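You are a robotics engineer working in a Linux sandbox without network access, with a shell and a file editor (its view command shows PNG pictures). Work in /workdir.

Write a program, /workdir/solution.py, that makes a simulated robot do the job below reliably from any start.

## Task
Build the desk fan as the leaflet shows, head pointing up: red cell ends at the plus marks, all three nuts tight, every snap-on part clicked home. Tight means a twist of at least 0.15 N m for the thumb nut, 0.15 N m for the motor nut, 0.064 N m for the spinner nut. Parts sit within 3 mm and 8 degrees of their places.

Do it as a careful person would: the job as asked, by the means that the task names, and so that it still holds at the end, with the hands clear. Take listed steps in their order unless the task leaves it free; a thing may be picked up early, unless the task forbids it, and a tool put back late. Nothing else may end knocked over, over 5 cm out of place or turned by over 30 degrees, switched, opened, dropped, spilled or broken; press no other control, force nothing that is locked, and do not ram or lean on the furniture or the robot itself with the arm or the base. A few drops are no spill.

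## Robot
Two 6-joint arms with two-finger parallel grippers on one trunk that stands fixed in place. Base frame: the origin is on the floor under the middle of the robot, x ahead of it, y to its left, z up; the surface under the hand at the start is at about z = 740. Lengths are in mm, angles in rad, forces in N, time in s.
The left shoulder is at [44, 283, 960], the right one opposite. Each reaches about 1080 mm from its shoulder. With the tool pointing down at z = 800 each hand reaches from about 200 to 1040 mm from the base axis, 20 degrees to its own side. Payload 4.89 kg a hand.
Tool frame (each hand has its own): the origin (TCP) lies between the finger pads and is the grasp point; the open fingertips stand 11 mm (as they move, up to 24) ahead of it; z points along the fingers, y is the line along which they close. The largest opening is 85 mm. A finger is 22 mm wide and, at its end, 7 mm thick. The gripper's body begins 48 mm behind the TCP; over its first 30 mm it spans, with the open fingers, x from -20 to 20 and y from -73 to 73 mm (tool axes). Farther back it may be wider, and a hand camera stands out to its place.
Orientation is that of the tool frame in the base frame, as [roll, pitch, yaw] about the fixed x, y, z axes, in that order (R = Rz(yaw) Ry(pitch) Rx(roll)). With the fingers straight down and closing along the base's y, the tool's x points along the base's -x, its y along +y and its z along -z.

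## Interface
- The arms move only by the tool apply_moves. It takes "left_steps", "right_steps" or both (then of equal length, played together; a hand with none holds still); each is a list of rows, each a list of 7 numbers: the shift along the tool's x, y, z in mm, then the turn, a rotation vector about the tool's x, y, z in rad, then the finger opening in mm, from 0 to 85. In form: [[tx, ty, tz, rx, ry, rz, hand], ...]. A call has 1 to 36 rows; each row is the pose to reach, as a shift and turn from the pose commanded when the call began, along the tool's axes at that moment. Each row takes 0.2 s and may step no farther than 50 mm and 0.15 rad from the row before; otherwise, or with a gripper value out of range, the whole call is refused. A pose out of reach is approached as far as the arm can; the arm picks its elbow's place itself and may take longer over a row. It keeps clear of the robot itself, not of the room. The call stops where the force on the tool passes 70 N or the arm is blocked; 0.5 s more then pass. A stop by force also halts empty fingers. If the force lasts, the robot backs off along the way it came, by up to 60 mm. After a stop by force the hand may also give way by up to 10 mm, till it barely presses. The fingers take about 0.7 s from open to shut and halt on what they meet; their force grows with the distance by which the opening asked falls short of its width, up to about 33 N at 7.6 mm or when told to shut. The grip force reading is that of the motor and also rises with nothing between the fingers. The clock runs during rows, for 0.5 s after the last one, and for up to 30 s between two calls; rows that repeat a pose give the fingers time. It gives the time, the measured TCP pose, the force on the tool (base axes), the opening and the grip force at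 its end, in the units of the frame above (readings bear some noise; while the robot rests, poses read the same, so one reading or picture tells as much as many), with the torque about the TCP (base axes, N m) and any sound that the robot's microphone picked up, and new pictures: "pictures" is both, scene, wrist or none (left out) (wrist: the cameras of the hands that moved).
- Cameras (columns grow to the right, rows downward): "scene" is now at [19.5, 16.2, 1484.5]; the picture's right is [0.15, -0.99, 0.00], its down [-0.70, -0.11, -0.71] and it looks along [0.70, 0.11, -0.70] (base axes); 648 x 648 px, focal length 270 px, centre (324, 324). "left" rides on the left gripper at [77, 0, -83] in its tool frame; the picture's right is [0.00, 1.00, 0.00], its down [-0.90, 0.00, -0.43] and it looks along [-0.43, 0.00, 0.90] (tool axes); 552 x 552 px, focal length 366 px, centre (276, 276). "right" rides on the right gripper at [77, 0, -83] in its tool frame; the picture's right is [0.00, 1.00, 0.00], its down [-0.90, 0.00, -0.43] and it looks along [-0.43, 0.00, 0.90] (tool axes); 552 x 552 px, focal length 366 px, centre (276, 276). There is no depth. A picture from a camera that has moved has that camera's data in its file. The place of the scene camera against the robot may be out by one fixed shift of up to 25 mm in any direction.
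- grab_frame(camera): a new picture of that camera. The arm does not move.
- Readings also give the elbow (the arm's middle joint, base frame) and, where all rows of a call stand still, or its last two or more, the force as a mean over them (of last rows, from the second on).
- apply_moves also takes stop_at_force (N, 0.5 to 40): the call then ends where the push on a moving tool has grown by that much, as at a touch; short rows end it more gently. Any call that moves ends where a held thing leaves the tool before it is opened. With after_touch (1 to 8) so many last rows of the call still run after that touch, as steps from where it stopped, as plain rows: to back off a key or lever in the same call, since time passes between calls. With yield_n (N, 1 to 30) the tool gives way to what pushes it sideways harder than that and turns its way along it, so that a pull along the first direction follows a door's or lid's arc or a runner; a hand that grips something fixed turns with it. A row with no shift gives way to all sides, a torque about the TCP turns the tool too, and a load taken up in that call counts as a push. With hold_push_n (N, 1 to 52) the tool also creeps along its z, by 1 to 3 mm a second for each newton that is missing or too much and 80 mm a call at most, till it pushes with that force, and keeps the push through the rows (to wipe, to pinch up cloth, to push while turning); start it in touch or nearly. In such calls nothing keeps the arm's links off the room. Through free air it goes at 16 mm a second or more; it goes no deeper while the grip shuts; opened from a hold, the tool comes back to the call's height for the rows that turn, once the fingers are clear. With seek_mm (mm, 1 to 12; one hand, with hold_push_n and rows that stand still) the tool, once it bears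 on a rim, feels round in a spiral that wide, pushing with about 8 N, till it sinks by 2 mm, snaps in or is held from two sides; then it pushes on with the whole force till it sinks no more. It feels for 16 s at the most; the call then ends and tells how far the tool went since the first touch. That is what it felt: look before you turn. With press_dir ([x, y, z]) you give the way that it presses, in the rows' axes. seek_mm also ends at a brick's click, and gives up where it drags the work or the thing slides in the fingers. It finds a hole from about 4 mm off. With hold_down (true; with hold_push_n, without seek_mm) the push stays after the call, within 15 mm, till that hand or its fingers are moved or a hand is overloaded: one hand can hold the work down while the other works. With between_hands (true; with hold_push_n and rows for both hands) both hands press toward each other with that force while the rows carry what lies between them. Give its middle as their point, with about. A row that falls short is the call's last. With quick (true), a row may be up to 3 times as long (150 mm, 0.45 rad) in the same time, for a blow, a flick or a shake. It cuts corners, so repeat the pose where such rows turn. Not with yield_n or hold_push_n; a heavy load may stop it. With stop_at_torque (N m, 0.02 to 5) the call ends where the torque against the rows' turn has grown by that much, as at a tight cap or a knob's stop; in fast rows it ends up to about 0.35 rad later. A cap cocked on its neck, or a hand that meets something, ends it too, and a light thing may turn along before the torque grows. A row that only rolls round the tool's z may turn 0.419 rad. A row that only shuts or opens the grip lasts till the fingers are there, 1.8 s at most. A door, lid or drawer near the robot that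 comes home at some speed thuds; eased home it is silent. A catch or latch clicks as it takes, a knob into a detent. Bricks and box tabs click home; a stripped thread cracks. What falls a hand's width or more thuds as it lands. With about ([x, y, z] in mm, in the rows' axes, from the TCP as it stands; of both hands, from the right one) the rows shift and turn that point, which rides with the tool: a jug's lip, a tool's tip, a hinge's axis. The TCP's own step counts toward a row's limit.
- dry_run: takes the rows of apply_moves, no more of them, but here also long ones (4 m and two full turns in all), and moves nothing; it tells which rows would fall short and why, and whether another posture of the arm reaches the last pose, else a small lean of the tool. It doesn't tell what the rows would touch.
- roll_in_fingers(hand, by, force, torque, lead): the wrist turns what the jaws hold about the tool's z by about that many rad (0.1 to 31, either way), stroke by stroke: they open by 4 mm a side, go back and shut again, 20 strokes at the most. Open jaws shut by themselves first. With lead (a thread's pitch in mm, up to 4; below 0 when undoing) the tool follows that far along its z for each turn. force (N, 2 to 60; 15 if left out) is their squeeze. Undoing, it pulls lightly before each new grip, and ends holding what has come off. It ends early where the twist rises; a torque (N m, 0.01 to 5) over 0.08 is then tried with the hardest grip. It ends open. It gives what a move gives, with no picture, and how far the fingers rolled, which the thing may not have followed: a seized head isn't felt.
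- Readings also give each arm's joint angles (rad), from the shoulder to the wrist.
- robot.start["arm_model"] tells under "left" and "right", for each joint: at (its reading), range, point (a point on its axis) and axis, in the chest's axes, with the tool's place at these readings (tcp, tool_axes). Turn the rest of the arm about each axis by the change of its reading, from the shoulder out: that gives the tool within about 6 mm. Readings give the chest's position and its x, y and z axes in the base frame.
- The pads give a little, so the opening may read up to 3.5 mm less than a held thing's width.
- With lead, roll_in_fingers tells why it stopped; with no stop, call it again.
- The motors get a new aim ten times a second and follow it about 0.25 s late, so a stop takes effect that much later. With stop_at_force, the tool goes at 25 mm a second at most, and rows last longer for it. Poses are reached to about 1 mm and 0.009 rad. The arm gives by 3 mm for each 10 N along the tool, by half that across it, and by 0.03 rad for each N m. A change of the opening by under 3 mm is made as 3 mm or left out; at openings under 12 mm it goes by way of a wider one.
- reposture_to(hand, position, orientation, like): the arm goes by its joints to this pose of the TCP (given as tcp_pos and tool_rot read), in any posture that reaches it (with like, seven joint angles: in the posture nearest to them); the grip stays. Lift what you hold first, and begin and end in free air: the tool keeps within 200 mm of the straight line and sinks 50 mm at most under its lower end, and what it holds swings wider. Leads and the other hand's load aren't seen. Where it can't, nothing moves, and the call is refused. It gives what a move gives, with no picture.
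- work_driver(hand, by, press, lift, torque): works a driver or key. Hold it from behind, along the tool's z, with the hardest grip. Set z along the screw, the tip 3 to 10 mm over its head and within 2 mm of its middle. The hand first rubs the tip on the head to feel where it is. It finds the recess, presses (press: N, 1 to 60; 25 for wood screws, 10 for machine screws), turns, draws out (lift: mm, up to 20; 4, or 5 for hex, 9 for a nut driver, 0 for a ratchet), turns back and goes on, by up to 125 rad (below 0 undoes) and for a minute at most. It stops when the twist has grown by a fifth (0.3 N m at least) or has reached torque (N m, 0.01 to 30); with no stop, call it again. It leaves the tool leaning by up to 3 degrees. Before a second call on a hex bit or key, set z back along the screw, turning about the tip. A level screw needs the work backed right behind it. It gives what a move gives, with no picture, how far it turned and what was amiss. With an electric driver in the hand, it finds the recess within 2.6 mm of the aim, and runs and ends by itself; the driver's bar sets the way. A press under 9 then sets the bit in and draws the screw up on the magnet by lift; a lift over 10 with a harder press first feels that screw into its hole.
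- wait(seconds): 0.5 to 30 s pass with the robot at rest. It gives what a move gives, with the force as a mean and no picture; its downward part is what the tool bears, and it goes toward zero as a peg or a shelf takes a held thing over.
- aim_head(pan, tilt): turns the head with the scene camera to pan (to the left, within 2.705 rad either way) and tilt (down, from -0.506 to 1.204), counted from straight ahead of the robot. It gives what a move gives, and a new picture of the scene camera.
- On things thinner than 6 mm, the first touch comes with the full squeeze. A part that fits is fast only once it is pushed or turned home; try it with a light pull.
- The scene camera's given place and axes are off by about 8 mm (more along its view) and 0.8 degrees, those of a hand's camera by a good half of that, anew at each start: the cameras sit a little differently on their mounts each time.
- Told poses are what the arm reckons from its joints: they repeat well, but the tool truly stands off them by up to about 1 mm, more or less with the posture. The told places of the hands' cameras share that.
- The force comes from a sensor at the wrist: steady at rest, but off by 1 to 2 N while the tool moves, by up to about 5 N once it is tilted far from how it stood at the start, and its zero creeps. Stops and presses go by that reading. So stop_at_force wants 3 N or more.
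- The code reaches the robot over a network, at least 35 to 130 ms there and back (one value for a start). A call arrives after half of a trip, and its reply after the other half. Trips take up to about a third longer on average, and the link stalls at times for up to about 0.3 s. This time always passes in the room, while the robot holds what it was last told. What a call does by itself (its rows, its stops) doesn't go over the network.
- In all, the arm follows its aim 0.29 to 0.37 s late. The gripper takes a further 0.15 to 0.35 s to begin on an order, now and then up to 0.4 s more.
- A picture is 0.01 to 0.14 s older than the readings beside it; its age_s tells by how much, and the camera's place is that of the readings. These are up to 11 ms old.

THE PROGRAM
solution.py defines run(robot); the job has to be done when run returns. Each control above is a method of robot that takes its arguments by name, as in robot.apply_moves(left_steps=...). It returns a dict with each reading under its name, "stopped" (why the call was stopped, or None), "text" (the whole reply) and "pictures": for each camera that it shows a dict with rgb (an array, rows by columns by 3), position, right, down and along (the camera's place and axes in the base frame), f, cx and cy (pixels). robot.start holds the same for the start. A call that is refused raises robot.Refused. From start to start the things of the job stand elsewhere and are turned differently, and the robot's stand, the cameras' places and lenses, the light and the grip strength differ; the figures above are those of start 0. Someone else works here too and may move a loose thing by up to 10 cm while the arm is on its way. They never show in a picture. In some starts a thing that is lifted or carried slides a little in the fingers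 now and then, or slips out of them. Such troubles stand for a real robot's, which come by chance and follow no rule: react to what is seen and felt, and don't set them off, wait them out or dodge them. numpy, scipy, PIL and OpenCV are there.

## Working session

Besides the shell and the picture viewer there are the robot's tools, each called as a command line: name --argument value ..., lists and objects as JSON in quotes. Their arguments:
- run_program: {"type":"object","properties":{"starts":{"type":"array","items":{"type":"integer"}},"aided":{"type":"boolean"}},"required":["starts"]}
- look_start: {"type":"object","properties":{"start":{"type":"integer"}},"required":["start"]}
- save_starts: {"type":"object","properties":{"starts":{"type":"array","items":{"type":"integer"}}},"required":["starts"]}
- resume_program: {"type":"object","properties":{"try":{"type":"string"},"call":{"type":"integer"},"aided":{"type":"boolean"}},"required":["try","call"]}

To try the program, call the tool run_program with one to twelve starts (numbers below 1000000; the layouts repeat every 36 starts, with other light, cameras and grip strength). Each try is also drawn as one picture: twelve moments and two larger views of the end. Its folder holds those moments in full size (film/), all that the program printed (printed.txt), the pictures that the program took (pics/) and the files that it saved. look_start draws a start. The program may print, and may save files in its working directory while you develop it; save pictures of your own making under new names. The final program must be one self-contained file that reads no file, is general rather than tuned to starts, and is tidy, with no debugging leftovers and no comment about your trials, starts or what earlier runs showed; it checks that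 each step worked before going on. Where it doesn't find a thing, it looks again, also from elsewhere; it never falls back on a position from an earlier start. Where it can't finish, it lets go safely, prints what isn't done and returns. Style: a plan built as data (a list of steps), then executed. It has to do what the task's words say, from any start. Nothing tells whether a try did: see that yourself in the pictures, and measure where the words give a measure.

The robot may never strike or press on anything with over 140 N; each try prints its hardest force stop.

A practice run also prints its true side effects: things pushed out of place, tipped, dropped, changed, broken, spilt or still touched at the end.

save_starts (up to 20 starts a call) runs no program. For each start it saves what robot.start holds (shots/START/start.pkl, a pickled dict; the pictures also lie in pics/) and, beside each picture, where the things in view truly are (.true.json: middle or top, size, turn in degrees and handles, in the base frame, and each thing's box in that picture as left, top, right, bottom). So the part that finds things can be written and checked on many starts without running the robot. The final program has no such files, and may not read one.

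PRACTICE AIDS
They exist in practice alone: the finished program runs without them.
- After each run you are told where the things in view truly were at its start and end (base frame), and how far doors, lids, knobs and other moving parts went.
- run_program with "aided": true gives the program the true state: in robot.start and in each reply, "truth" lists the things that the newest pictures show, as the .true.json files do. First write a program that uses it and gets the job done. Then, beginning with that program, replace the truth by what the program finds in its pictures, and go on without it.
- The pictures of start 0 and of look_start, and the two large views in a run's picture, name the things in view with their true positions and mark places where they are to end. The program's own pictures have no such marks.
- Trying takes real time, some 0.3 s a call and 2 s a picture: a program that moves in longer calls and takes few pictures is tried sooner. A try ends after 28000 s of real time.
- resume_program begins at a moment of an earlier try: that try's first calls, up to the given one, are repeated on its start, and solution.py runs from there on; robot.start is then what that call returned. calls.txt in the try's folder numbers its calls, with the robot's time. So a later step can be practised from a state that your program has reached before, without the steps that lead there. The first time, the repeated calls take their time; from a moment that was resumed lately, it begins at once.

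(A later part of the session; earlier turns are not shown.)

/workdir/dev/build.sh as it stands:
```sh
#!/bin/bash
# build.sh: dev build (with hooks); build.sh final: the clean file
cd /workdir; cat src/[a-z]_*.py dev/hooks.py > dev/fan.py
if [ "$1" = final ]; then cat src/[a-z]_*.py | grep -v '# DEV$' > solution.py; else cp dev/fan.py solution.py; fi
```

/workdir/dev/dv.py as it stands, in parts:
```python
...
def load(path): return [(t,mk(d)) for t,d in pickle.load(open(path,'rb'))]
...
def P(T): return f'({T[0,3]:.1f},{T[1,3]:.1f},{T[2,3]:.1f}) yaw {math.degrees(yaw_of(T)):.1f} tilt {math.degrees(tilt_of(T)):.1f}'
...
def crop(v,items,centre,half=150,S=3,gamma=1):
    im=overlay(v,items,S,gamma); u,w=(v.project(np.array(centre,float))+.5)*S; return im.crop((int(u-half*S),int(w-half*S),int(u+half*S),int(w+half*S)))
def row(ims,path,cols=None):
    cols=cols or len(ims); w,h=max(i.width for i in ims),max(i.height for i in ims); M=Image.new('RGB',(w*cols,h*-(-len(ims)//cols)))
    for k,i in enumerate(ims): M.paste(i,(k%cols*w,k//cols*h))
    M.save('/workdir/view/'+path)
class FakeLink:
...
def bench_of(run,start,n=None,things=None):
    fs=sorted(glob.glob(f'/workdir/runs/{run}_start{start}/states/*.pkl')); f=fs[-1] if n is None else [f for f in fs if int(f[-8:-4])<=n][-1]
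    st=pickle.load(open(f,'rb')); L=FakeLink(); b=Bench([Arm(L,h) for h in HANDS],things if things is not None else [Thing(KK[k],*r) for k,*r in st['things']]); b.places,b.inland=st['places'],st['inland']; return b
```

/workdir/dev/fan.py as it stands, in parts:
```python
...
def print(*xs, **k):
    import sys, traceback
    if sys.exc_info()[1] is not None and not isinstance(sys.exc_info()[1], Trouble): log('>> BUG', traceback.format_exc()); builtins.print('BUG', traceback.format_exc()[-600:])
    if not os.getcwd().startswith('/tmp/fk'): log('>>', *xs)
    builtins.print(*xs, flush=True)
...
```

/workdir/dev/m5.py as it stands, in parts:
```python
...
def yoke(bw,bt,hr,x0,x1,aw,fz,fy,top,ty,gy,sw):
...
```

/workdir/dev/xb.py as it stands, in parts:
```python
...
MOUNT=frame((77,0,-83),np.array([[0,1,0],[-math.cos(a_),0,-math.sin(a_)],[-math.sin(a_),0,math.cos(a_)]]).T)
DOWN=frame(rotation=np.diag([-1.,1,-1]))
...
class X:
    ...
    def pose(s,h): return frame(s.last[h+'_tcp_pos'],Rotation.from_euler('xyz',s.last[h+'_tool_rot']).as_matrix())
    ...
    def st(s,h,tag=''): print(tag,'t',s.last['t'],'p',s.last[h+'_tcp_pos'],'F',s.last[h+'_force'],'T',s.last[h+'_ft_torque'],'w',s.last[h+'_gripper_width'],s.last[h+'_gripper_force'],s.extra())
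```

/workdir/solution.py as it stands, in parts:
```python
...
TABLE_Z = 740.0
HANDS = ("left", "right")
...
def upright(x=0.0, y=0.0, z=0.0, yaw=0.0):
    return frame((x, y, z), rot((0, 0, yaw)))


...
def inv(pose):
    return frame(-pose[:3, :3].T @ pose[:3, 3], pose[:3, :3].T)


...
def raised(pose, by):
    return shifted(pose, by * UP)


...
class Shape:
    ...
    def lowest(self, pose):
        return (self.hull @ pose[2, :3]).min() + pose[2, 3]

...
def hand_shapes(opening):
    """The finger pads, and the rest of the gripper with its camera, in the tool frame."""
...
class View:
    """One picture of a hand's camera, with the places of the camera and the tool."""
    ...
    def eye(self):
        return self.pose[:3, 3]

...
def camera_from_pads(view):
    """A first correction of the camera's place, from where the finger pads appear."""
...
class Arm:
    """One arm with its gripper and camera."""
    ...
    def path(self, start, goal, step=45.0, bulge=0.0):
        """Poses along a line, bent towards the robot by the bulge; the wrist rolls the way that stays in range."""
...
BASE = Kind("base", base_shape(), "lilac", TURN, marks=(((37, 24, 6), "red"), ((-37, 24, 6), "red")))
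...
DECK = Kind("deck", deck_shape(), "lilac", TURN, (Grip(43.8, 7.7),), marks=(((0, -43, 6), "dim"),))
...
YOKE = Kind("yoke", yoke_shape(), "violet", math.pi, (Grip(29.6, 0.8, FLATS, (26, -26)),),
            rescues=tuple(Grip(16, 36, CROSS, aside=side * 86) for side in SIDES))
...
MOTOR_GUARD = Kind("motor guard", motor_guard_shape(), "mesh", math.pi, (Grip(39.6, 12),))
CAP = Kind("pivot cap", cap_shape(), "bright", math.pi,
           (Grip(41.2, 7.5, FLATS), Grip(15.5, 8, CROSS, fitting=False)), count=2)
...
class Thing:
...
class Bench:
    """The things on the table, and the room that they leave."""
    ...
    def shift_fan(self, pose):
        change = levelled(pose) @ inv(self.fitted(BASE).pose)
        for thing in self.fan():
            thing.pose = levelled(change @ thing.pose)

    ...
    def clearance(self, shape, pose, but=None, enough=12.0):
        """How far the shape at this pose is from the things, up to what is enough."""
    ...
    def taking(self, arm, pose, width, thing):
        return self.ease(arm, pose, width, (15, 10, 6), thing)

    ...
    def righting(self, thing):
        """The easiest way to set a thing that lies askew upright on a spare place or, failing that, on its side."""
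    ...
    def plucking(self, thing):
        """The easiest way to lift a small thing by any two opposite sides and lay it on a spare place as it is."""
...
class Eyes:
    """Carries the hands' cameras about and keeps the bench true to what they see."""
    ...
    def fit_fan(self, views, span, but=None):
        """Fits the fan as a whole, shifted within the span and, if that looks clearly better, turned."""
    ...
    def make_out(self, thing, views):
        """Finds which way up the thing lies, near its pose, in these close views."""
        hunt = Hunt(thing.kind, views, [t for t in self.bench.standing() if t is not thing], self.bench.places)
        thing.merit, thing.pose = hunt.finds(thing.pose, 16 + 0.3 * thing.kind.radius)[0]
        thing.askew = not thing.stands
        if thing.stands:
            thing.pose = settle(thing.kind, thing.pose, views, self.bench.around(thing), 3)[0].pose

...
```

View /workdir/view/s25.png

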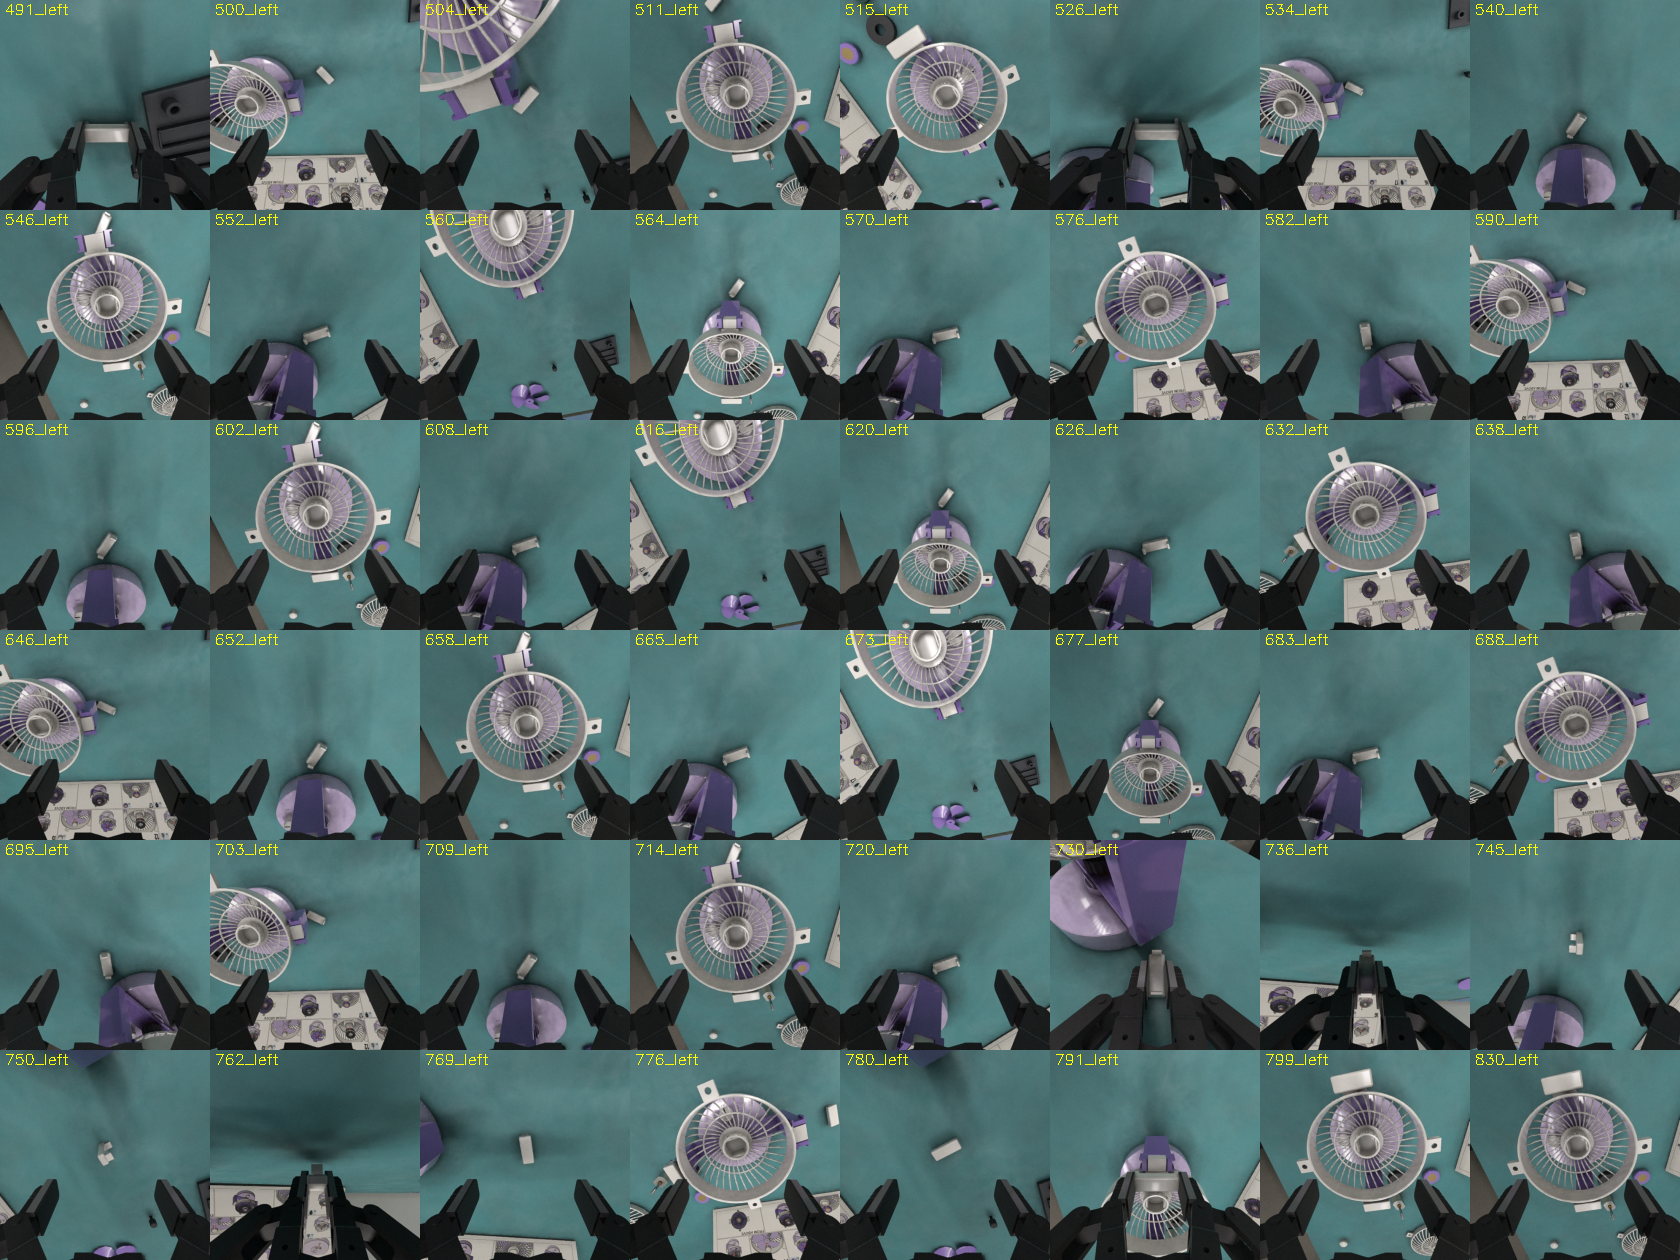

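View /workdir/view/s28.png

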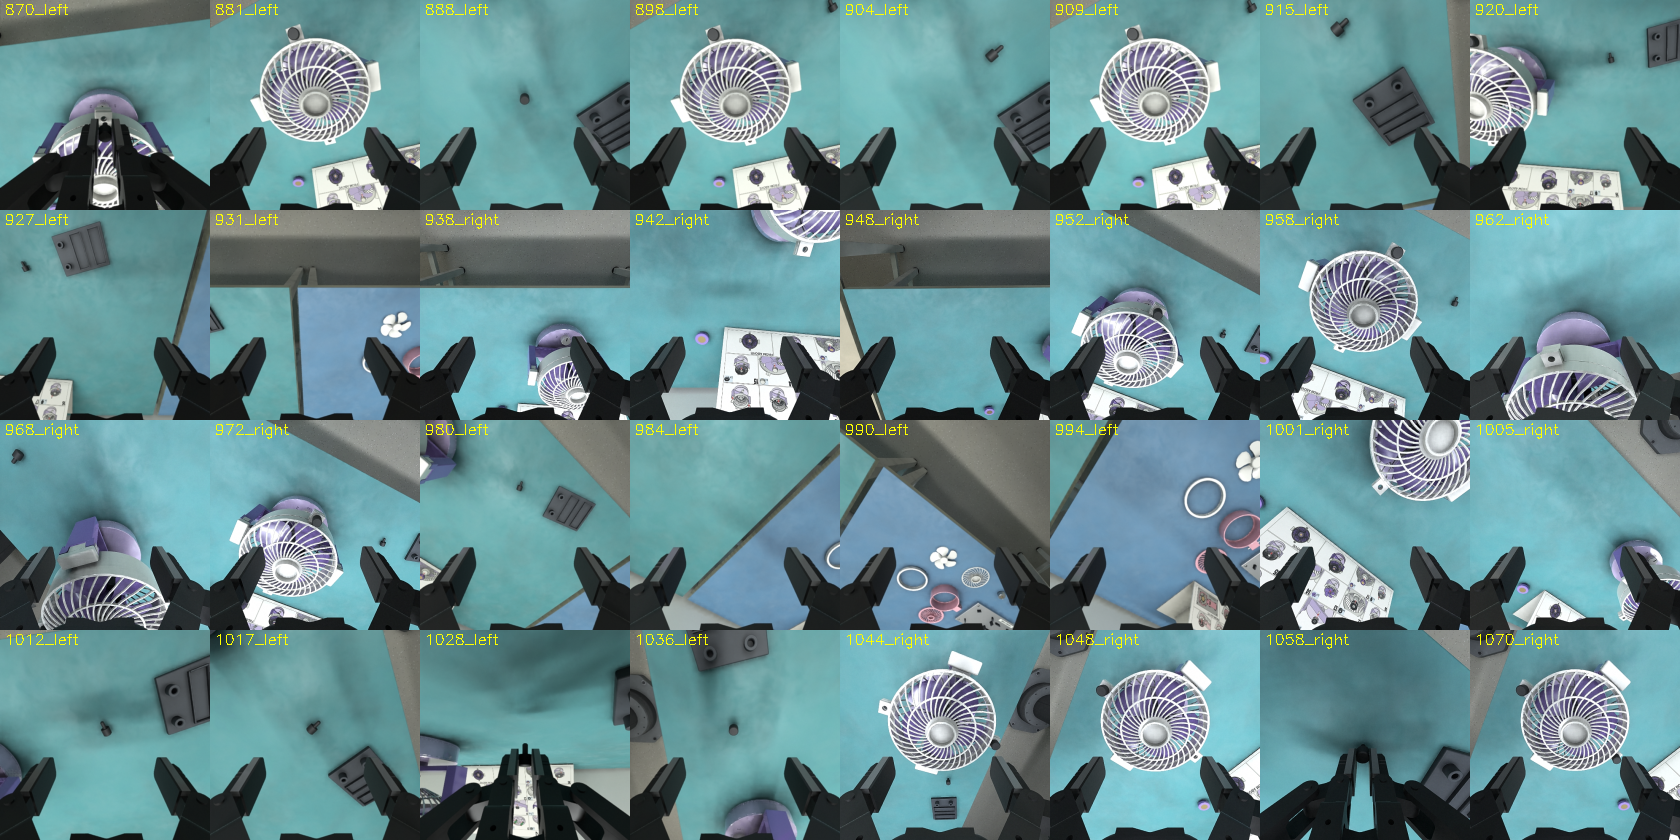

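```bash
cd /workdir; cat src/g_room.py
```

```text
# --------------------------------------------------------------------------- room to move, and ways to take hold

FINGERTIPS = Grip(0, 0)
SLANT = 1.1     # how far the tool may lean to right a thing
ATTITUDES = ((0, 0), (0.25, 3), (-0.25, 3), (math.pi / 2, 14), (-math.pi / 2, 14), (math.pi, 28))   # tilts, their costs


def crowding(clearance):
    return 8 / (clearance + 1.2) - 0.6 if clearance > -0.6 else math.inf


def arms_apart(a, b):
    """The room between two sets of balls."""
    return (np.linalg.norm(a[0][:, None] - b[0], axis=2) - a[1][:, None] - b[1]).min()


def pinched(points, offset, tip):
    """The middle and width of what pads at this offset and depth close on, if it would stay between them."""
    outside = np.maximum(np.abs(points[:, 0] - offset) - 9, points[:, 2] - tip + 2)
    held, near = points[outside < 0], points[outside < 4.6]
    if len(held):
        low, high = held[:, 1].min(), held[:, 1].max()
        a, b = held[held[:, 1] < low + 0.5, ::2], held[held[:, 1] > high - 0.5, ::2]
        opposed = np.maximum(a.min(0) - b.max(0), b.min(0) - a.max(0)).max() < 1 + 0.1 * (high - low)
        if opposed and np.ptp(near[:, 1]) - 0.7 < high - low < 68:
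            return (low + high) / 2, high - low
    return None


@dataclass
class Choice:
    """Which arm holds a thing how, and where it sets it down."""
    cost: float
    taking: float           # the part of the cost that comes of where the thing lies
    arm: Arm
    thing: Thing
    width: float
    hold: np.ndarray        # the tool's pose in the thing's frame
    place: np.ndarray


class Bench:
    """The things on the table, and the room that they leave."""

    def __init__(self, arms, things=()):
        self.arms, self.things = arms, list(things)
        self.places, self.inland = np.zeros((0, 2)), np.zeros(0)    # places on the table, and how far from its edge

    def map_table(self, chart):
        inland = ndimage.distance_transform_edt(np.pad(chart.bench, 1))[1:-1:4, 1:-1:4] * chart.STEP
        self.places, self.inland = chart.low + 4 * chart.STEP * np.argwhere(inland)[:, ::-1], inland[inland > 0]

    def other(self, arm):
        return self.arms[arm is self.arms[0]]

    def standing(self):
        return [thing for thing in self.things if not thing.lost and all(thing is not arm.load for arm in self.arms)]

    def fan(self):
        return [thing for thing in self.things if thing.fitted]

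    def loose(self, kind=None):
        return [thing for thing in self.standing() if not thing.fitted and kind in (None, thing.kind)]

    def fitted(self, kind):
        return next(thing for thing in self.fan() if thing.kind is kind)

    def whole_fan(self, but=None):
        """The fan as one shape, its pose, and the solids that may hide some of it."""
        base, parts = self.fitted(BASE), [thing for thing in self.fan() if thing is not but]
        others = [t for t in self.standing() if t not in parts and gap(t.pose, base.pose)[0] < t.kind.radius + 160]
        return Group((t.kind.shape, inv(base.pose) @ t.pose) for t in parts), base.pose, [t.solid for t in others]

    def shift_fan(self, pose):
        change = levelled(pose) @ inv(self.fitted(BASE).pose)
        for thing in self.fan():
            thing.pose = levelled(change @ thing.pose)

    def on_fan(self, thing):
        return math.dist(thing.position[:2], self.fitted(BASE).position[:2]) < 100 and thing.position[2] > TABLE_Z + 3

    def missing(self):
        return [kind for kind in KINDS for _ in range(kind.count - sum(t.kind is kind for t in self.things))]

    def around(self, thing):
        """The solids that may hide some of the thing."""
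        return [other.solid for other in self.standing() if other is not thing
                and math.dist(other.position[:2], thing.position[:2]) < other.kind.radius + thing.kind.radius + 90]

    def top(self, things):
        return max([thing.top for thing in things if thing.kind is not LEAFLET] + [TABLE_Z])

    def clearance(self, shape, pose, but=None, enough=12.0):
        """How far the shape at this pose is from the things, up to what is enough."""
        (low, high), back, best = shape.extent, inv(pose), enough
        middle, size = apply(pose, (low + high) / 2), np.linalg.norm(high - low) / 2 + enough
        for thing in self.standing():
            if thing is not but and math.dist(thing.position[:2], middle[:2]) < size + thing.reach:
                points = apply(back @ thing.pose, thing.kind.shape.draped if thing.fitted else thing.kind.shape.cloud)
                points = points[((points > low - best) & (points < high + best)).all(1)]
                best = min(best, shape.distance(points).min(initial=best))
        return best

    def arm_clearance(self, arm, pose, other_pose):
        """How far the arm is from the other arm, and its limbs from the table and the things."""
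        balls = arm.balls(pose)
        centres, radii = (part[:-len(HAND_BALLS)] for part in balls)
        low = (centres[:, 2] - radii).min()
        tall = [thing for thing in self.standing() if thing.top > low - 15 or thing.kind is LEAFLET]
        return min([arms_apart(balls, self.other(arm).balls(other_pose)), low - TABLE_Z]
                   + [(thing.distance(centres) - radii).min() for thing in tall])

    def clear(self, arm, pose, margin):
        """Whether the arm, with its fingers as they are or will be and with its load, has room at this pose."""
        return (all(self.clearance(shape, pose @ local, None, margin) >= margin for shape, local in arm.solids())
                and self.arm_clearance(arm, pose, self.other(arm).pose) >= margin - 15)

    def clear_over(self, arm, pose, floor=TABLE_Z):
        """The lowest pose over this one at which the hand has room and is above the floor with its load."""
        lowest = min(shape.lowest(pose @ local) for shape, local in arm.solids())
        for by in max(0, floor - lowest) + np.arange(0, 200, 8):
            if self.clear(arm, arm.within_reach(raised(pose, by)), 12):
                return raised(pose, by)
        raise Trouble(f"the {arm.name} hand has no room")

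    def route(self, arm, goal):
        """The lowest way up, across and down on which the hand and its load keep clear of everything."""
        start, floor = arm.pose, self.top(self.loose()) + 10
        low = max(self.clear_over(arm, pose, floor)[2, 3] for pose in (start, goal))
        for margin, height, bulge in product((11, 4), np.arange(low, max(low + 1, 1070), 16), (0, 120)):
            a, b = (arm.within_reach(raised(pose, height - pose[2, 3])) for pose in (start, goal))
            if all(self.clear(arm, pose, margin) for pose in arm.path(a, b, 15, bulge)):
                up, down = arm.column(start, start[2, 3], height, 30), arm.column(goal, height, goal[2, 3], 30)
                return up + up[-1:] + arm.path(a, b, 45, bulge) + [b for _ in down[:1]] + down
        raise Trouble(f"the {arm.name} arm has no clear way")

    def ease(self, arm, pose, width, spreads, but):
        """The cost of taking hold or letting go at this pose, and the best opening for it."""
        strain = arm.strain(pose)
        if strain == math.inf or self.arm_clearance(arm, pose, self.other(arm).home) < 10:
            return math.inf, width + spreads[-1]
        strain += crowding(self.clearance(hand_shapes(round(width))[0], pose, but)) / 2
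        best = math.inf, width + spreads[-1]
        for spread in spreads:
            if strain + 14 / spread < best[0]:
                cost = sum(crowding(self.clearance(shape, pose, but)) for shape in hand_shapes(round(width + spread)))
                best = min(best, (strain + cost + 14 / spread, width + spread))
        return best

    def taking(self, arm, pose, width, thing):
        return self.ease(arm, pose, width, (15, 10, 6), thing)

    def leaving(self, arm, pose, width, thing):
        return self.ease(arm, pose, width, (11, 7, 4), thing)

    def easiest(self, ways):
        """The best choice among these ways, each with its own cost, an arm, a thing, a width, a hold and places."""
        best, limit, known = None, math.inf, {}
        bounds = [own + arm.strain(thing.pose @ hold) for own, arm, thing, _, hold, _ in ways]
        for k in np.argsort(bounds, kind="stable"):
            own, arm, thing, width, hold, places = ways[k]
            if bounds[k] + 2.3 >= limit:
                break
            taking = own + self.taking(arm, thing.pose @ hold, width, thing)[0]
            if taking + 1.3 < limit and self.holds_clear(thing.kind, width, hold):
                for place in places:
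                    key = arm, thing, width, (np.round(place @ hold, 2) + 0.0).tobytes()
                    if key not in known:
                        known[key] = self.leaving(arm, place @ hold, width, thing)[0]
                    if taking + known[key] < limit:
                        limit = taking + known[key]
                        best = Choice(limit, taking, arm, thing, width, hold, place)
        return best

    def choose(self, things, places, leans=LEANS, fitting=True):
        """The easiest way to bring one of the things to one of the places, if there is one."""
        return self.easiest([(5 * abs(lean) + 0.1 * (abs(offset) - min(map(abs, grip.offsets))),
                              arm, thing, grip.width, grip.pose(yaw, offset, lean), places)
                             for arm, thing in product(self.arms, things)
                             for grip in thing.kind.grips if grip.fitting or not fitting
                             for yaw, offset, lean in product(grip.yaws, grip.offsets, leans)])

    def righting(self, thing):
        """The easiest way to set a thing that lies askew upright on a spare place or, failing that, on its side."""
        kind, ways, spare = thing.kind, [], {arm: self.spare_places(thing, [arm]) for arm in self.arms}
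        level = math.atan2(thing.pose[2, 1], thing.pose[2, 0])

        def slant(pose, width):
            clear = all(shape.lowest(pose) > TABLE_Z + room for shape, room in zip(hand_shapes(round(width)), (0.7, 4)))
            return tilt_of(pose @ DOWN) if clear else math.inf

        for grip in kind.grips + kind.rescues:
            for yaw, lean in product(np.add(grip.yaws, level * (grip.yaws is ANY_YAW)), np.arange(40) * TURN / 40):
                tool = thing.pose @ grip.pinch(yaw, 0, lean)
                if tilt_of(tool @ DOWN) > SLANT or abs(tool[2, 1]) > 0.55:
                    continue
                rests = [(kind.shape.resting(turned(z=yaw) @ turned(y=tilt) @ turned(z=-yaw)), cost)
                         for tilt, cost in ATTITUDES if abs(tilt) < 1 or kind.radius < 40]
                for offset, side, (depth, own) in product(grip.offsets, (0, 6, -6), ((8, 0), (4, 0.5), (2, 3))):
                    hold = grip.pinch(yaw, offset, lean, side, depth)
                    first = slant(thing.pose @ hold, grip.width)
                    own += 3 * first ** 2 + 8 * abs(tool[2, 1]) + 0.1 * abs(side) + 0.1 * abs(offset)
                    for rest, cost in rests if first < SLANT else ():
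                        then = slant(raised(rest @ hold, TABLE_Z), grip.width)
                        if then < SLANT:
                            ways += [(own + cost + 3 * then ** 2, arm, thing, grip.width, hold, spare[arm] @ rest)
                                     for arm in self.arms if spare[arm]]
                            break
        return self.easiest(ways)

    def plucking(self, thing):
        """The easiest way to lift a small thing by any two opposite sides and lay it on a spare place as it is."""
        shape, ways = thing.kind.shape, []
        places = {arm: [place @ shape.resting(thing.pose) for place in self.spare_places(thing, [arm])]
                  for arm in self.arms}
        lines = np.vstack([UP, -UP, [rot(yaw * UP)[0] for yaw in ANY_YAW]]) @ (thing.pose @ shape.laid)[:3, :3].T
        for line, lean in product(lines[np.abs(lines[:, 2]) < 0.75], LEANS):
            ahead = rot(lean * line) @ unit(line[2] * line - UP)
            axes = inv(thing.pose) @ frame(thing.centre, np.c_[cross(line, ahead), line, ahead])
            points = apply(inv(axes), shape.cloud)
            for offset, depth in product(ladder(thing.kind.radius + 6, 7), (24, 18, 13, 9, 6)):
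                tip = points[np.abs(points[:, 0] - offset) < 9, 2].min(initial=99) + depth
                middle, width = pinched(points, offset, tip) or (0, 0)
                hold = axes @ frame((offset, middle, tip - tip_of(width)))
                if width > 1 and hand_shapes(round(width))[0].lowest(thing.pose @ hold) > TABLE_Z + 0.7:
                    own = 4 * abs(lean) + 6 * abs(line[2]) + 0.15 * abs(offset) + 30 / depth
                    ways += [(own, arm, thing, width, hold, places[arm]) for arm in self.arms]
        return self.easiest(ways)

    @staticmethod
    def holds_clear(kind, width, hold):
        """Whether only the pads' faces meet the thing in this hold."""
        points = apply(inv(hold), kind.shape.cloud)
        return all(shape.distance(points).min() > room for spread in (0, 15)
                   for shape, room in zip(hand_shapes(round(width + spread)), (-0.7, 0.8)))

    def spare_places(self, thing, arms):
        """Poses on free stretches of the table, well within the arms' reach, at which the thing could be set down."""
        points = [t.cloud[::3, :2] for t in self.standing() if t is not thing]
        beside_fan = np.linalg.norm(self.places - self.fitted(BASE).position[:2], axis=1) - 115
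        room = np.min([cKDTree(np.vstack(points)).query(self.places)[0], self.inland + 10, beside_fan], axis=0)
        room, way = room - thing.kind.radius, np.linalg.norm(self.places - thing.position[:2], axis=1)
        merit = np.minimum(room, 55) - 0.02 * way
        for arm in arms:
            reach = np.linalg.norm(self.places - arm.shoulder[:2], axis=1)
            merit -= 0.5 * np.maximum(np.maximum(reach - 810, 450 - reach), 0)
        merit[room < 8] = -math.inf
        poses = []
        while len(poses) < 16 and merit.max(initial=-math.inf) > -math.inf:
            spot = self.places[merit.argmax()]
            merit[np.linalg.norm(self.places - spot, axis=1) < 100] = -math.inf
            poses += [upright(*spot, TABLE_Z, yaw_of(thing.pose) + yaw) for yaw in ANY_YAW[::3]]
        return poses

    def detour(self, thing, places, leans):
        """The easiest way to a spare place, and from there on to one of the places."""
        ways = []
        for arms in (self.arms[:1], self.arms[1:], self.arms):
            first = self.choose([thing], self.spare_places(thing, arms), fitting=False)
            if first:
                moved = Thing(thing.kind, first.place)
                later = Bench(self.arms, [moved] + [t for t in self.things if t is not thing])
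                then = later.choose([moved], places, leans)
                if then:
                    ways.append((first, then))
        return min(ways, key=lambda way: way[0].cost + way[1].cost, default=(None, None))

    def presses(self, things):
        """Each arm with the pose in which its shut fingertips push one of the two things down."""
        options = {(arm, thing): [] for arm, thing in product(self.arms, things)}
        for (arm, thing), yaw, lean in product(options, ANY_YAW, (0.17, 0.35, 0.52)):
            pose = raised(levelled(thing.pose), thing.kind.height) @ FINGERTIPS.pose(yaw, 6.5, lean)
            cost = 5 * lean + arm.strain(pose)
            if cost < math.inf and self.arm_clearance(arm, pose, self.other(arm).home) > 10:
                cost += sum(crowding(self.clearance(shape, pose, thing)) for shape in hand_shapes(0))
                options[arm, thing].append((cost, arm.balls(pose), (arm, pose)))
        pairs = [(a[0] + b[0] + 20 * crowding(min(arms_apart(a[1], b[1]), 60)), a[2], b[2])
                 for order in (things, things[::-1]) for a, b in product(*(options[k] for k in zip(self.arms, order)))]
        cost, *pair = min(pairs, key=lambda p: p[0], default=(math.inf,))
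        if cost == math.inf:
            raise Trouble("the hands have no room to push side by side")
        return pair
```

```bash
cd /workdir; cat src/e_kinds.py; cat dev/dv.py | head -80; awk '$1>=495 && $1<=580' runs/023_start25/calls.txt | tr '\n' ';' | sed 's/ s apply_moves/m/g; s/ s grab_frame/G/g'
```

```text
# --------------------------------------------------------------------------- the things of the job

LEANS = (0, 0.17, -0.17, 0.35, -0.35, 0.52, -0.52, 0.68, -0.68)
ANY_YAW = tuple(np.arange(24) * TURN / 24)
FLATS, CROSS = (0, math.pi), (math.pi / 2, -math.pi / 2)


@dataclass
class Grip:
    """A way to hold a thing, in its own frame."""
    width: float                    # of what the fingers close on
    tips: float                     # height of the fingertips
    yaws: tuple = ANY_YAW           # the tool's turn about the thing's z
    offsets: tuple = (0,)           # of the pads' middle, across the line along which they close
    fitting: bool = True            # False: good only for moving the thing on the table
    aside: float = 0.0              # of the fingers' middle, along that line

    def pinch(self, yaw, offset, lean, side=0.0, depth=4.0):
        """The tool's pose. It leans about the line along which the fingers close, so far from their tips."""
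        return (turned(z=yaw) @ frame((offset, self.aside, self.tips + 4)) @ turned(y=-lean) @ DOWN
                @ frame((side, 0, depth - tip_of(self.width))))

    def pose(self, yaw, offset, lean):
        """The pinch in which the lowest corners of the pads are at the height of the fingertips."""
        return raised(self.pinch(yaw, offset, lean), 6.5 * abs(math.sin(lean)) - 8.5 * (1 - math.cos(lean)))


@dataclass(eq=False)
class Kind:
    name: str
    shape: Shape
    colour: str                     # of its upper faces
    period: float                   # the turn after which it looks the same; 0 if it is round
    grips: tuple = ()
    marks: tuple = ()               # telling points with their colours
    count: int = 1
    rests: tuple = (0.0,)           # heights over the table at which it may lie
    tells: tuple = ()               # coloured points that tell which way up it lies
    rescues: tuple = ()             # more grips, for when it has fallen

    @cached_property
    def bounds(self):
        """Radius and height."""
        points = self.shape.edges(np.array([1e3, 0, 0]))[0]
        return np.hypot(points[:, 0], points[:, 1]).max(), points[:, 2].max()

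    @property
    def radius(self):
        return self.bounds[0]

    @property
    def height(self):
        return self.bounds[1]

    def turns(self, step):
        """Turns about z that cover all its looks and move its rim by about this many mm each."""
        return np.linspace(0, self.period, max(1, math.ceil(self.period * self.radius / step)), endpoint=False)

    def leeway(self, shift, height, tilt):
        return [shift, shift, height, tilt, tilt, 0.2 if self.period else 0]

    @cached_property
    def probes(self):
        """Groups of points with the colour that each should show: on the thing, around it and its marks."""
        if not self.colour:
            return [[mark for mark in self.marks if (mark[1] == "table") == around] for around in (False, True)]
        step = max(1.5, self.radius / 22)
        axis, levels = ladder(self.radius + 8, step), np.arange(0.5, self.height + 1, 2.0)
        grid = np.stack(np.meshgrid(axis, axis, levels, indexing="ij"), -1)
        solid = np.array([self.shape.distance(row.reshape(-1, 3)) < 0.6 for row in grid]).reshape(grid.shape[:3])
        tops, foot = (solid * (levels + 1)).max(2), solid.any(2)
        inside = ndimage.distance_transform_edt(foot) * step > 2
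        away, nearest = ndimage.distance_transform_edt(~ndimage.binary_fill_holes(foot), return_indices=True)
        outside, tops, groups = np.abs(away * step - 5.5) < 0.7 * step, tops[tuple(nearest)], []
        for where, colour, count in ((inside, self.colour, 36), (outside, "table", 24)):
            cells = np.random.default_rng(0).permutation(np.argwhere(where))[:count]
            groups.append([((axis[i], axis[j], tops[i, j]), colour) for i, j in cells])
        return groups + ([list(self.marks)] if self.marks else [])


def ring(r, z, colour, n=8):
    return tuple(((r * math.cos(a), r * math.sin(a), z), colour) for a in np.arange(n) * TURN / n)


LEAFLET_MARKS = (tuple(((5, y, 8), "bright") for y in range(-204, 205, 24))
                 + tuple(((-7, y, 0), "table") for y in range(-200, 201, 40))
                 + tuple(((x, y, 0), "table") for x in range(4, 60, 8) for y in (-224, 224)))

LEAFLET = Kind("leaflet", leaflet_shape(), None, TURN, marks=LEAFLET_MARKS)
TRAY = Kind("cell holder", tray_shape(), "laden", TURN)
BASE = Kind("base", base_shape(), "lilac", TURN, marks=(((37, 24, 6), "red"), ((-37, 24, 6), "red")))
BALLAST = Kind("ballast", ballast_shape(), "bright", 0, (Grip(32, 9),))
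CELL = Kind("cell", cell_shape(), "green", TURN,
            (Grip(18.2, 7.2, FLATS, (-21, 21)), Grip(18.2, 4, FLATS, fitting=False),
             Grip(64.6, 6, CROSS, fitting=False)),
            marks=(((28, 0, 17), "red"),), count=2, rests=(0.0, 4.0, 8.0),
            tells=tuple(((28, 9 * math.sin(a), 9 + 9 * math.cos(a)), "red") for a in ANY_YAW[::2]))
BOARD = Kind("speed board", board_shape(), None, TURN, (Grip(6, 12.5),),
             marks=(((-15, 1, 6), "bright"), ((-15, 5, 6), "bright"), *ring(5.5, 11, "blue", 6), *ring(28, 0, "table")),
             tells=(*ring(7.5, 9, "blue"), *ring(10, 0, "green"), *ring(11, 1.4, "green")),
             rescues=(Grip(24.1, -3.3, FLATS), Grip(40.2, -3.3, CROSS)))
DECK = Kind("deck", deck_shape(), "lilac", TURN, (Grip(43.8, 7.7),), marks=(((0, -43, 6), "dim"),))
KNOB = Kind("speed knob", knob_shape(), "bright", TURN, (Grip(24, 3),),
            tells=(((0, -6, 13.7), "dim"), ((0, 1.5, 13.7), "bright"), *ring(1, 0, "dim", 2)))
YOKE = Kind("yoke", yoke_shape(), "violet", math.pi, (Grip(29.6, 0.8, FLATS, (26, -26)),),
            rescues=tuple(Grip(16, 36, CROSS, aside=side * 86) for side in SIDES))
THUMB_NUT = Kind("thumb nut", thumb_nut_shape(), "dark", 0, (Grip(29.6, 7),),
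                 tells=ring(7, 16.1, "dark") + ring(7, 0, "gold"))
MOTOR_GUARD = Kind("motor guard", motor_guard_shape(), "mesh", math.pi, (Grip(39.6, 12),))
CAP = Kind("pivot cap", cap_shape(), "bright", math.pi,
           (Grip(41.2, 7.5, FLATS), Grip(15.5, 8, CROSS, fitting=False)), count=2)
MOTOR = Kind("motor", motor_shape(), "bright", math.pi, (Grip(6, 36),), tells=ring(5, 32, "gold"),
             rescues=(Grip(24, 14, FLATS), Grip(32, 14, CROSS)))
MOTOR_NUT = Kind("motor nut", motor_nut_shape(), "dark", 0, (Grip(49, 5),))
ROTOR = Kind("rotor", rotor_shape(), "violet", TURN / 5, (Grip(28, 15),))
SPINNER_NUT = Kind("spinner nut", spinner_nut_shape(), "bright", 0, (Grip(25.4, 4),),
                   tells=ring(1, 16.5, "bright") + ring(1, 0, "dim"))
DOMED_GUARD = Kind("domed guard", domed_guard_shape(), "mesh", math.pi, (Grip(36.8, 30),))
PIN = Kind("push pin", pin_shape(), "dark", 0, (Grip(13, 12.5, offsets=(0, 4.5, -4.5)),),
           count=2, rests=(0.0, 8.5))
PLUG = Kind("hub plug", plug_shape(), None, 0, (Grip(38.2, 9),),
            marks=(*ring(6, 17, "gold"), *ring(14.5, 17, "violet"), *ring(25, 17, "table")),
            tells=ring(6, 17, "gold") + ring(6, 0, "violet"))

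KINDS = (LEAFLET, TRAY, BASE, DECK, YOKE, MOTOR_GUARD, DOMED_GUARD, ROTOR, CELL, MOTOR_NUT, PLUG, BOARD, MOTOR,
         BALLAST, THUMB_NUT, CAP, SPINNER_NUT, KNOB, PIN)


@dataclass(eq=False)
class Thing:
    kind: Kind
    pose: np.ndarray
    fitted: bool = False            # it is part of the fan by now
    fast: bool = False              # it is pushed or turned home
    lost: bool = False              # it fell, and lies somewhere near its pose
    askew: bool = False             # it came to rest other than upright on the table
    merit: float = 0.0              # how well it matched the pictures when it was last seen

    @property
    def solid(self):
        return self.kind.shape, self.pose

    @property
    def position(self):
        return self.pose[:3, 3]

    @property
    def centre(self):
        return apply(self.pose, self.kind.shape.middle)

    @property
    def cloud(self):
        return apply(self.pose, self.kind.shape.cloud)

    @property
    def top(self):
        return self.cloud[:, 2].max() if self.askew else self.pose[2, 3] + self.kind.height

    @property
    def reach(self):
        """How far it may stretch sideways from its position."""
        return 1.3 * self.kind.radius + self.askew * self.kind.height

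    @property
    def stands(self):
        """Whether it is upright on the table, as far as the eye can tell."""
        return abs(self.pose[2, 3] - TABLE_Z) + self.kind.radius * tilt_of(self.pose) < 3.5

    def distance(self, points):
        return self.kind.shape.distance(apply(inv(self.pose), points))

    def excludes(self, kind, places):
        """At which of these places a thing of that kind has no room beside this one."""
        if self.kind is TRAY and kind is CELL:
            return np.zeros(len(places), bool)
        if self.askew or self.kind in (LEAFLET, TRAY, YOKE, CELL, CAP, BOARD):
            return np.minimum(self.distance(places + 4 * UP), self.distance(places + 11 * UP)) < 1
        core = min(self.kind.radius, 0.6 * self.kind.radius + 10)
        return np.linalg.norm((places - self.position)[:, :2], axis=1) < core + 0.3 * kind.radius
import sys,pickle; sys.path.insert(0,'/workdir/dev')
from fan import *
from PIL import Image, ImageDraw
from mont import mont
np.set_printoptions(precision=2, suppress=True, linewidth=170)
def mk(d):
    t=d['told']; p=dict(rgb=d['rgb'],f=d['f'],cx=d['centre'][0]+.5,cy=d['centre'][1]+.5,right=t[:3,0],down=t[:3,1],along=t[:3,2],position=t[:3,3])
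    return View(p,d['tool'],d['opening'],d['correction'])
def load(path): return [(t,mk(d)) for t,d in pickle.load(open(path,'rb'))]
def survey(n): return [v for t,v in load(f'/workdir/runs/009_start{n}/views.pkl')]
CAM={'left':frame([-0.98,-.33,7],rot([-6.5e-3,1.5e-3,13.3e-3])),'right':frame([.9,.5,13.7],rot([5.5e-3,-7.5e-3,1.1e-3]))}
def shots(r):
    from xb import MOUNT
    out=[]
    for i,p in enumerate(pickle.load(open(f'/workdir/runs/{r}_start3/shots.pkl','rb'))):
        h=p.get('hand','left' if i<33 else 'right'); v=View(p,np.eye(4),p['widths'][h] if 'widths' in p else 85,CAM[h]); v.tool=v.told@inv(MOUNT); out.append((p['name'],v))
    return out
def P(T): return f'({T[0,3]:.1f},{T[1,3]:.1f},{T[2,3]:.1f}) yaw {math.degrees(yaw_of(T)):.1f} tilt {math.degrees(tilt_of(T)):.1f}'
def overlay(view,items,S=2,gamma=1):
    im=Image.fromarray((255*(view.rgb/255.)**gamma).astype(np.uint8)).resize((552*S,552*S),Image.LANCZOS); d=ImageDraw.Draw(im)
    for shape,pose,col in items:
        pts,_,_=visible_edges(view,shape,pose,[])
        for u,v in (view.project(apply(pose,pts))+.5)*S: d.ellipse([u-1,v-1,u+1,v+1],fill=col)
    return im
def ortho(v,pose,z,half,res=.2,gamma=1):
    g=np.arange(-half,half,res); X,Y=np.meshgrid(g,-g); px=v.project(apply(pose,np.stack([X,Y,0*X+z],-1))).astype(np.float32)
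    im=Image.fromarray((255*(cv2.remap(v.rgb,px[...,0],px[...,1],cv2.INTER_CUBIC)/255.)**gamma).astype(np.uint8)); d=ImageDraw.Draw(im)
    for k in range(-int(half//10)*10,int(half),10):
        u=(k+half)/res; d.line([u,0,u,8],fill='yellow'); d.text((u+2,8),str(k),fill='yellow'); w=(half-k)/res; d.line([0,w,8,w],fill='yellow'); d.text((10,w-5),str(k),fill='yellow')
    return im
import glob
KK={k.name:k for k in KINDS}
def kept(run,start,n):
    f=sorted(glob.glob(f'/workdir/runs/{run}_start{start}/views/{n:04d}_*.pkl'))[0]; L=pickle.load(open(f,'rb')); V=[]
    for t,d in L[:-1]:
        d['rgb']=cv2.imdecode(d['jpg'],-1); v=mk(d); v.grip=d['grip']; V.append(v)
    kept.extra=L[-1][2:]
    return V,[Thing(KK[k],*r) for k,*r in L[-1][1]]
def crop(v,items,centre,half=150,S=3,gamma=1):
    im=overlay(v,items,S,gamma); u,w=(v.project(np.array(centre,float))+.5)*S; return im.crop((int(u-half*S),int(w-half*S),int(u+half*S),int(w+half*S)))
def row(ims,path,cols=None):
    cols=cols or len(ims); w,h=max(i.width for i in ims),max(i.height for i in ims); M=Image.new('RGB',(w*cols,h*-(-len(ims)//cols)))
    for k,i in enumerate(ims): M.paste(i,(k%cols*w,k//cols*h))
    M.save('/workdir/view/'+path)
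class FakeLink:
    def __init__(s):
        s.reply={}
        for h,y in (('left',480),('right',-480)): s.reply.update({h+'_tcp_pos':[380,y,1020],h+'_tool_rot':[math.pi,0,math.pi],h+'_gripper_width':85})
def bench_of(run,start,n=None,things=None):
    fs=sorted(glob.glob(f'/workdir/runs/{run}_start{start}/states/*.pkl')); f=fs[-1] if n is None else [f for f in fs if int(f[-8:-4])<=n][-1]
    st=pickle.load(open(f,'rb')); L=FakeLink(); b=Bench([Arm(L,h) for h in HANDS],things if things is not None else [Thing(KK[k],*r) for k,*r in st['things']]); b.places,b.inland=st['places'],st['inland']; return b
495 1097.2m;496 1097.3G;497 1101.0m;498 1101.1G;499 1106.9m;500 1107.0G;501 1110.5m;502 1110.6G;503 1116.6m;504 1118.5m;505 1120.8m;506 1122.4m;507 1125.6m;508 1125.7G;509 1129.3m;510 1129.4G;511 1133.1m;512 1133.2G;513 1143.1m;514 1143.2G;515 1145.8m;516 1145.9G;517 1148.6m;518 1148.7G;519 1155.6m;520 1159.3m;521 1159.5G;522 1163.1m;523 1163.2G;524 1166.9m;525 1167.0G;526 1172.9m;527 1173.0G;528 1176.4m;529 1176.5G;530 1182.6m;531 1184.5m;532 1186.8m;533 1188.3m;534 1191.5m;535 1191.7G;536 1195.3m;537 1195.4G;538 1199.0m;539 1199.2G;540 1208.7m;541 1208.9G;542 1211.5m;543 1211.6G;544 1214.3m;545 1214.4G;546 1221.7m;547 1225.3m;548 1225.5G;549 1229.1m;550 1229.3G;551 1232.9m;552 1233.0G;553 1238.8m;554 1238.9G;555 1242.0m;556 1242.2G;557 1248.2m;558 1250.1m;559 1252.4m;560 1254.0m;561 1257.2m;562 1257.3G;563 1261.0m;564 1261.1G;565 1264.7m;566 1264.8G;567 1274.3m;568 1274.4G;569 1277.0m;570 1277.1G;571 1279.7m;572 1279.8G;573 1285.7m;574 1289.3m;575 1289.4G;576 1293.1m;577 1293.2G;578 1296.8m;579 1296.9G;580 1302.7m;
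```

```bash
cd /workdir; dev/build.sh >/dev/null; cp /tmp/final_023.py solution.py; cat > dev/t25.py <<'EOF'
import sys,os,json,glob; sys.path.insert(0,'/workdir/dev')
from dv import *
from xb import MOUNT
def pic(run,s,name,corr=np.eye(4),opening=85):
    b=f'/workdir/runs/{run}_start{s}/pics/{name}'; j=json.load(open(b+'.json')); j['rgb']=cv2.imread(b+'.png')[...,::-1].copy()
    v=View(j,np.eye(4),opening,corr); return View(j,v.told@inv(MOUNT),opening,corr)
corr=camera_from_pads(pic('023',25,'001_left'))[0]; print(corr[:3,3])
names=sorted((os.path.basename(p)[:-4] for p in glob.glob('/workdir/runs/023_start25/pics/*_left.png')),key=lambda n:int(n.split('_')[0]))
names=[n for n in names if 536<=int(n.split('_')[0])<=556]; print(names)
V={n:pic('023',25,n,corr) for n in names}
base=Thing(BASE,upright(673,70,740,math.radians(-87.5)),True)
deck=Thing(DECK,base.pose@upright(0,0,25.6),True); yoke=Thing(YOKE,deck.pose@upright(0,0,16.2),True); mg=Thing(MOTOR_GUARD,yoke.pose@upright(0,0,33.5),True)
L=FakeLink(); b=Bench([Arm(L,h) for h in HANDS],[base,deck,yoke,mg]); st=bench_of('022',125); b.places,b.inland=st.places,st.inland
e=Eyes(b); fv=[V[n] for n in names[3:6]]
fit=e.fit_fan(fv,6); print(fit.share,P(fit.pose)); b.shift_fan(fit.pose)
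cap=Thing(CAP,upright(660,165,745,0),askew=True); b.things.append(cap)
e.make_out(cap,[V[n] for n in names[:3]]); print(cap.merit,P(cap.pose),cap.centre)
c=b.righting(cap); print('right',c and (c.cost,c.taking,c.arm.name,c.width))
c=c or b.plucking(cap); goal=cap.pose@c.hold; print(c.cost,c.taking,c.width,P(goal@DOWN),goal[:3,:3])
cost,w=b.taking(c.arm,goal,c.width,cap); print(cost,w)
for sh in hand_shapes(round(w))+hand_shapes(round(c.width)): print('table',sh.lowest(goal)-TABLE_Z,'things',b.clearance(sh,goal,cap))
for up in (3,6,9,12,20,30): print(up,[round(b.clearance(sh,raised(goal,up),cap),1) for sh in hand_shapes(round(w))])
print('lowest of cap',CAP.shape.lowest(cap.pose))
row([crop(V[n],[(CAP.shape,cap.pose,'red'),(BASE.shape,base.pose,'yellow'),(YOKE.shape,yoke.pose,'yellow')],cap.centre,80) for n in names[:3]],'t25.png')
EOF
cd dev; python3 t25.py 2>&1 | tail -30
```

```text
[-1.45  0.74 -3.79]
['536_left', '538_left', '540_left', '542_left', '546_left', '548_left', '550_left', '552_left', '554_left']
0.6427935733792984 (671.2,70.7,739.8) yaw -89.4 tilt 0.0
0.7049844747895829 (680.3,182.2,757.4) yaw -34.9 tilt 178.2 [680.5  181.98 749.49]
right (np.float64(27.332418219317244), np.float64(26.044501006910963), 'left', 15.5)
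27.332418219317244 26.044501006910963 15.5 (688.6,194.3,763.4) yaw 52.7 tilt 54.3 [[-0.35 -0.82 -0.45]
 [-0.46  0.57 -0.68]
 [ 0.81 -0.03 -0.58]]
4.324264455122219 30.5
table 2.3263490533566937 things 1.8728628303757162
table 5.966009416999896 things 7.438962783217926
table 2.109099206630617 things 1.7413201017667244
table 5.748759570273819 things 5.229828788054473
3 [np.float64(2.6), np.float64(8.7)]
6 [np.float64(1.8), np.float64(7.2)]
9 [np.float64(0.8), np.float64(6.7)]
12 [np.float64(1.9), np.float64(7.4)]
20 [np.float64(1.5), np.float64(6.8)]
30 [np.float64(1.8), np.float64(7.2)]
lowest of cap 741.2240589755569
```

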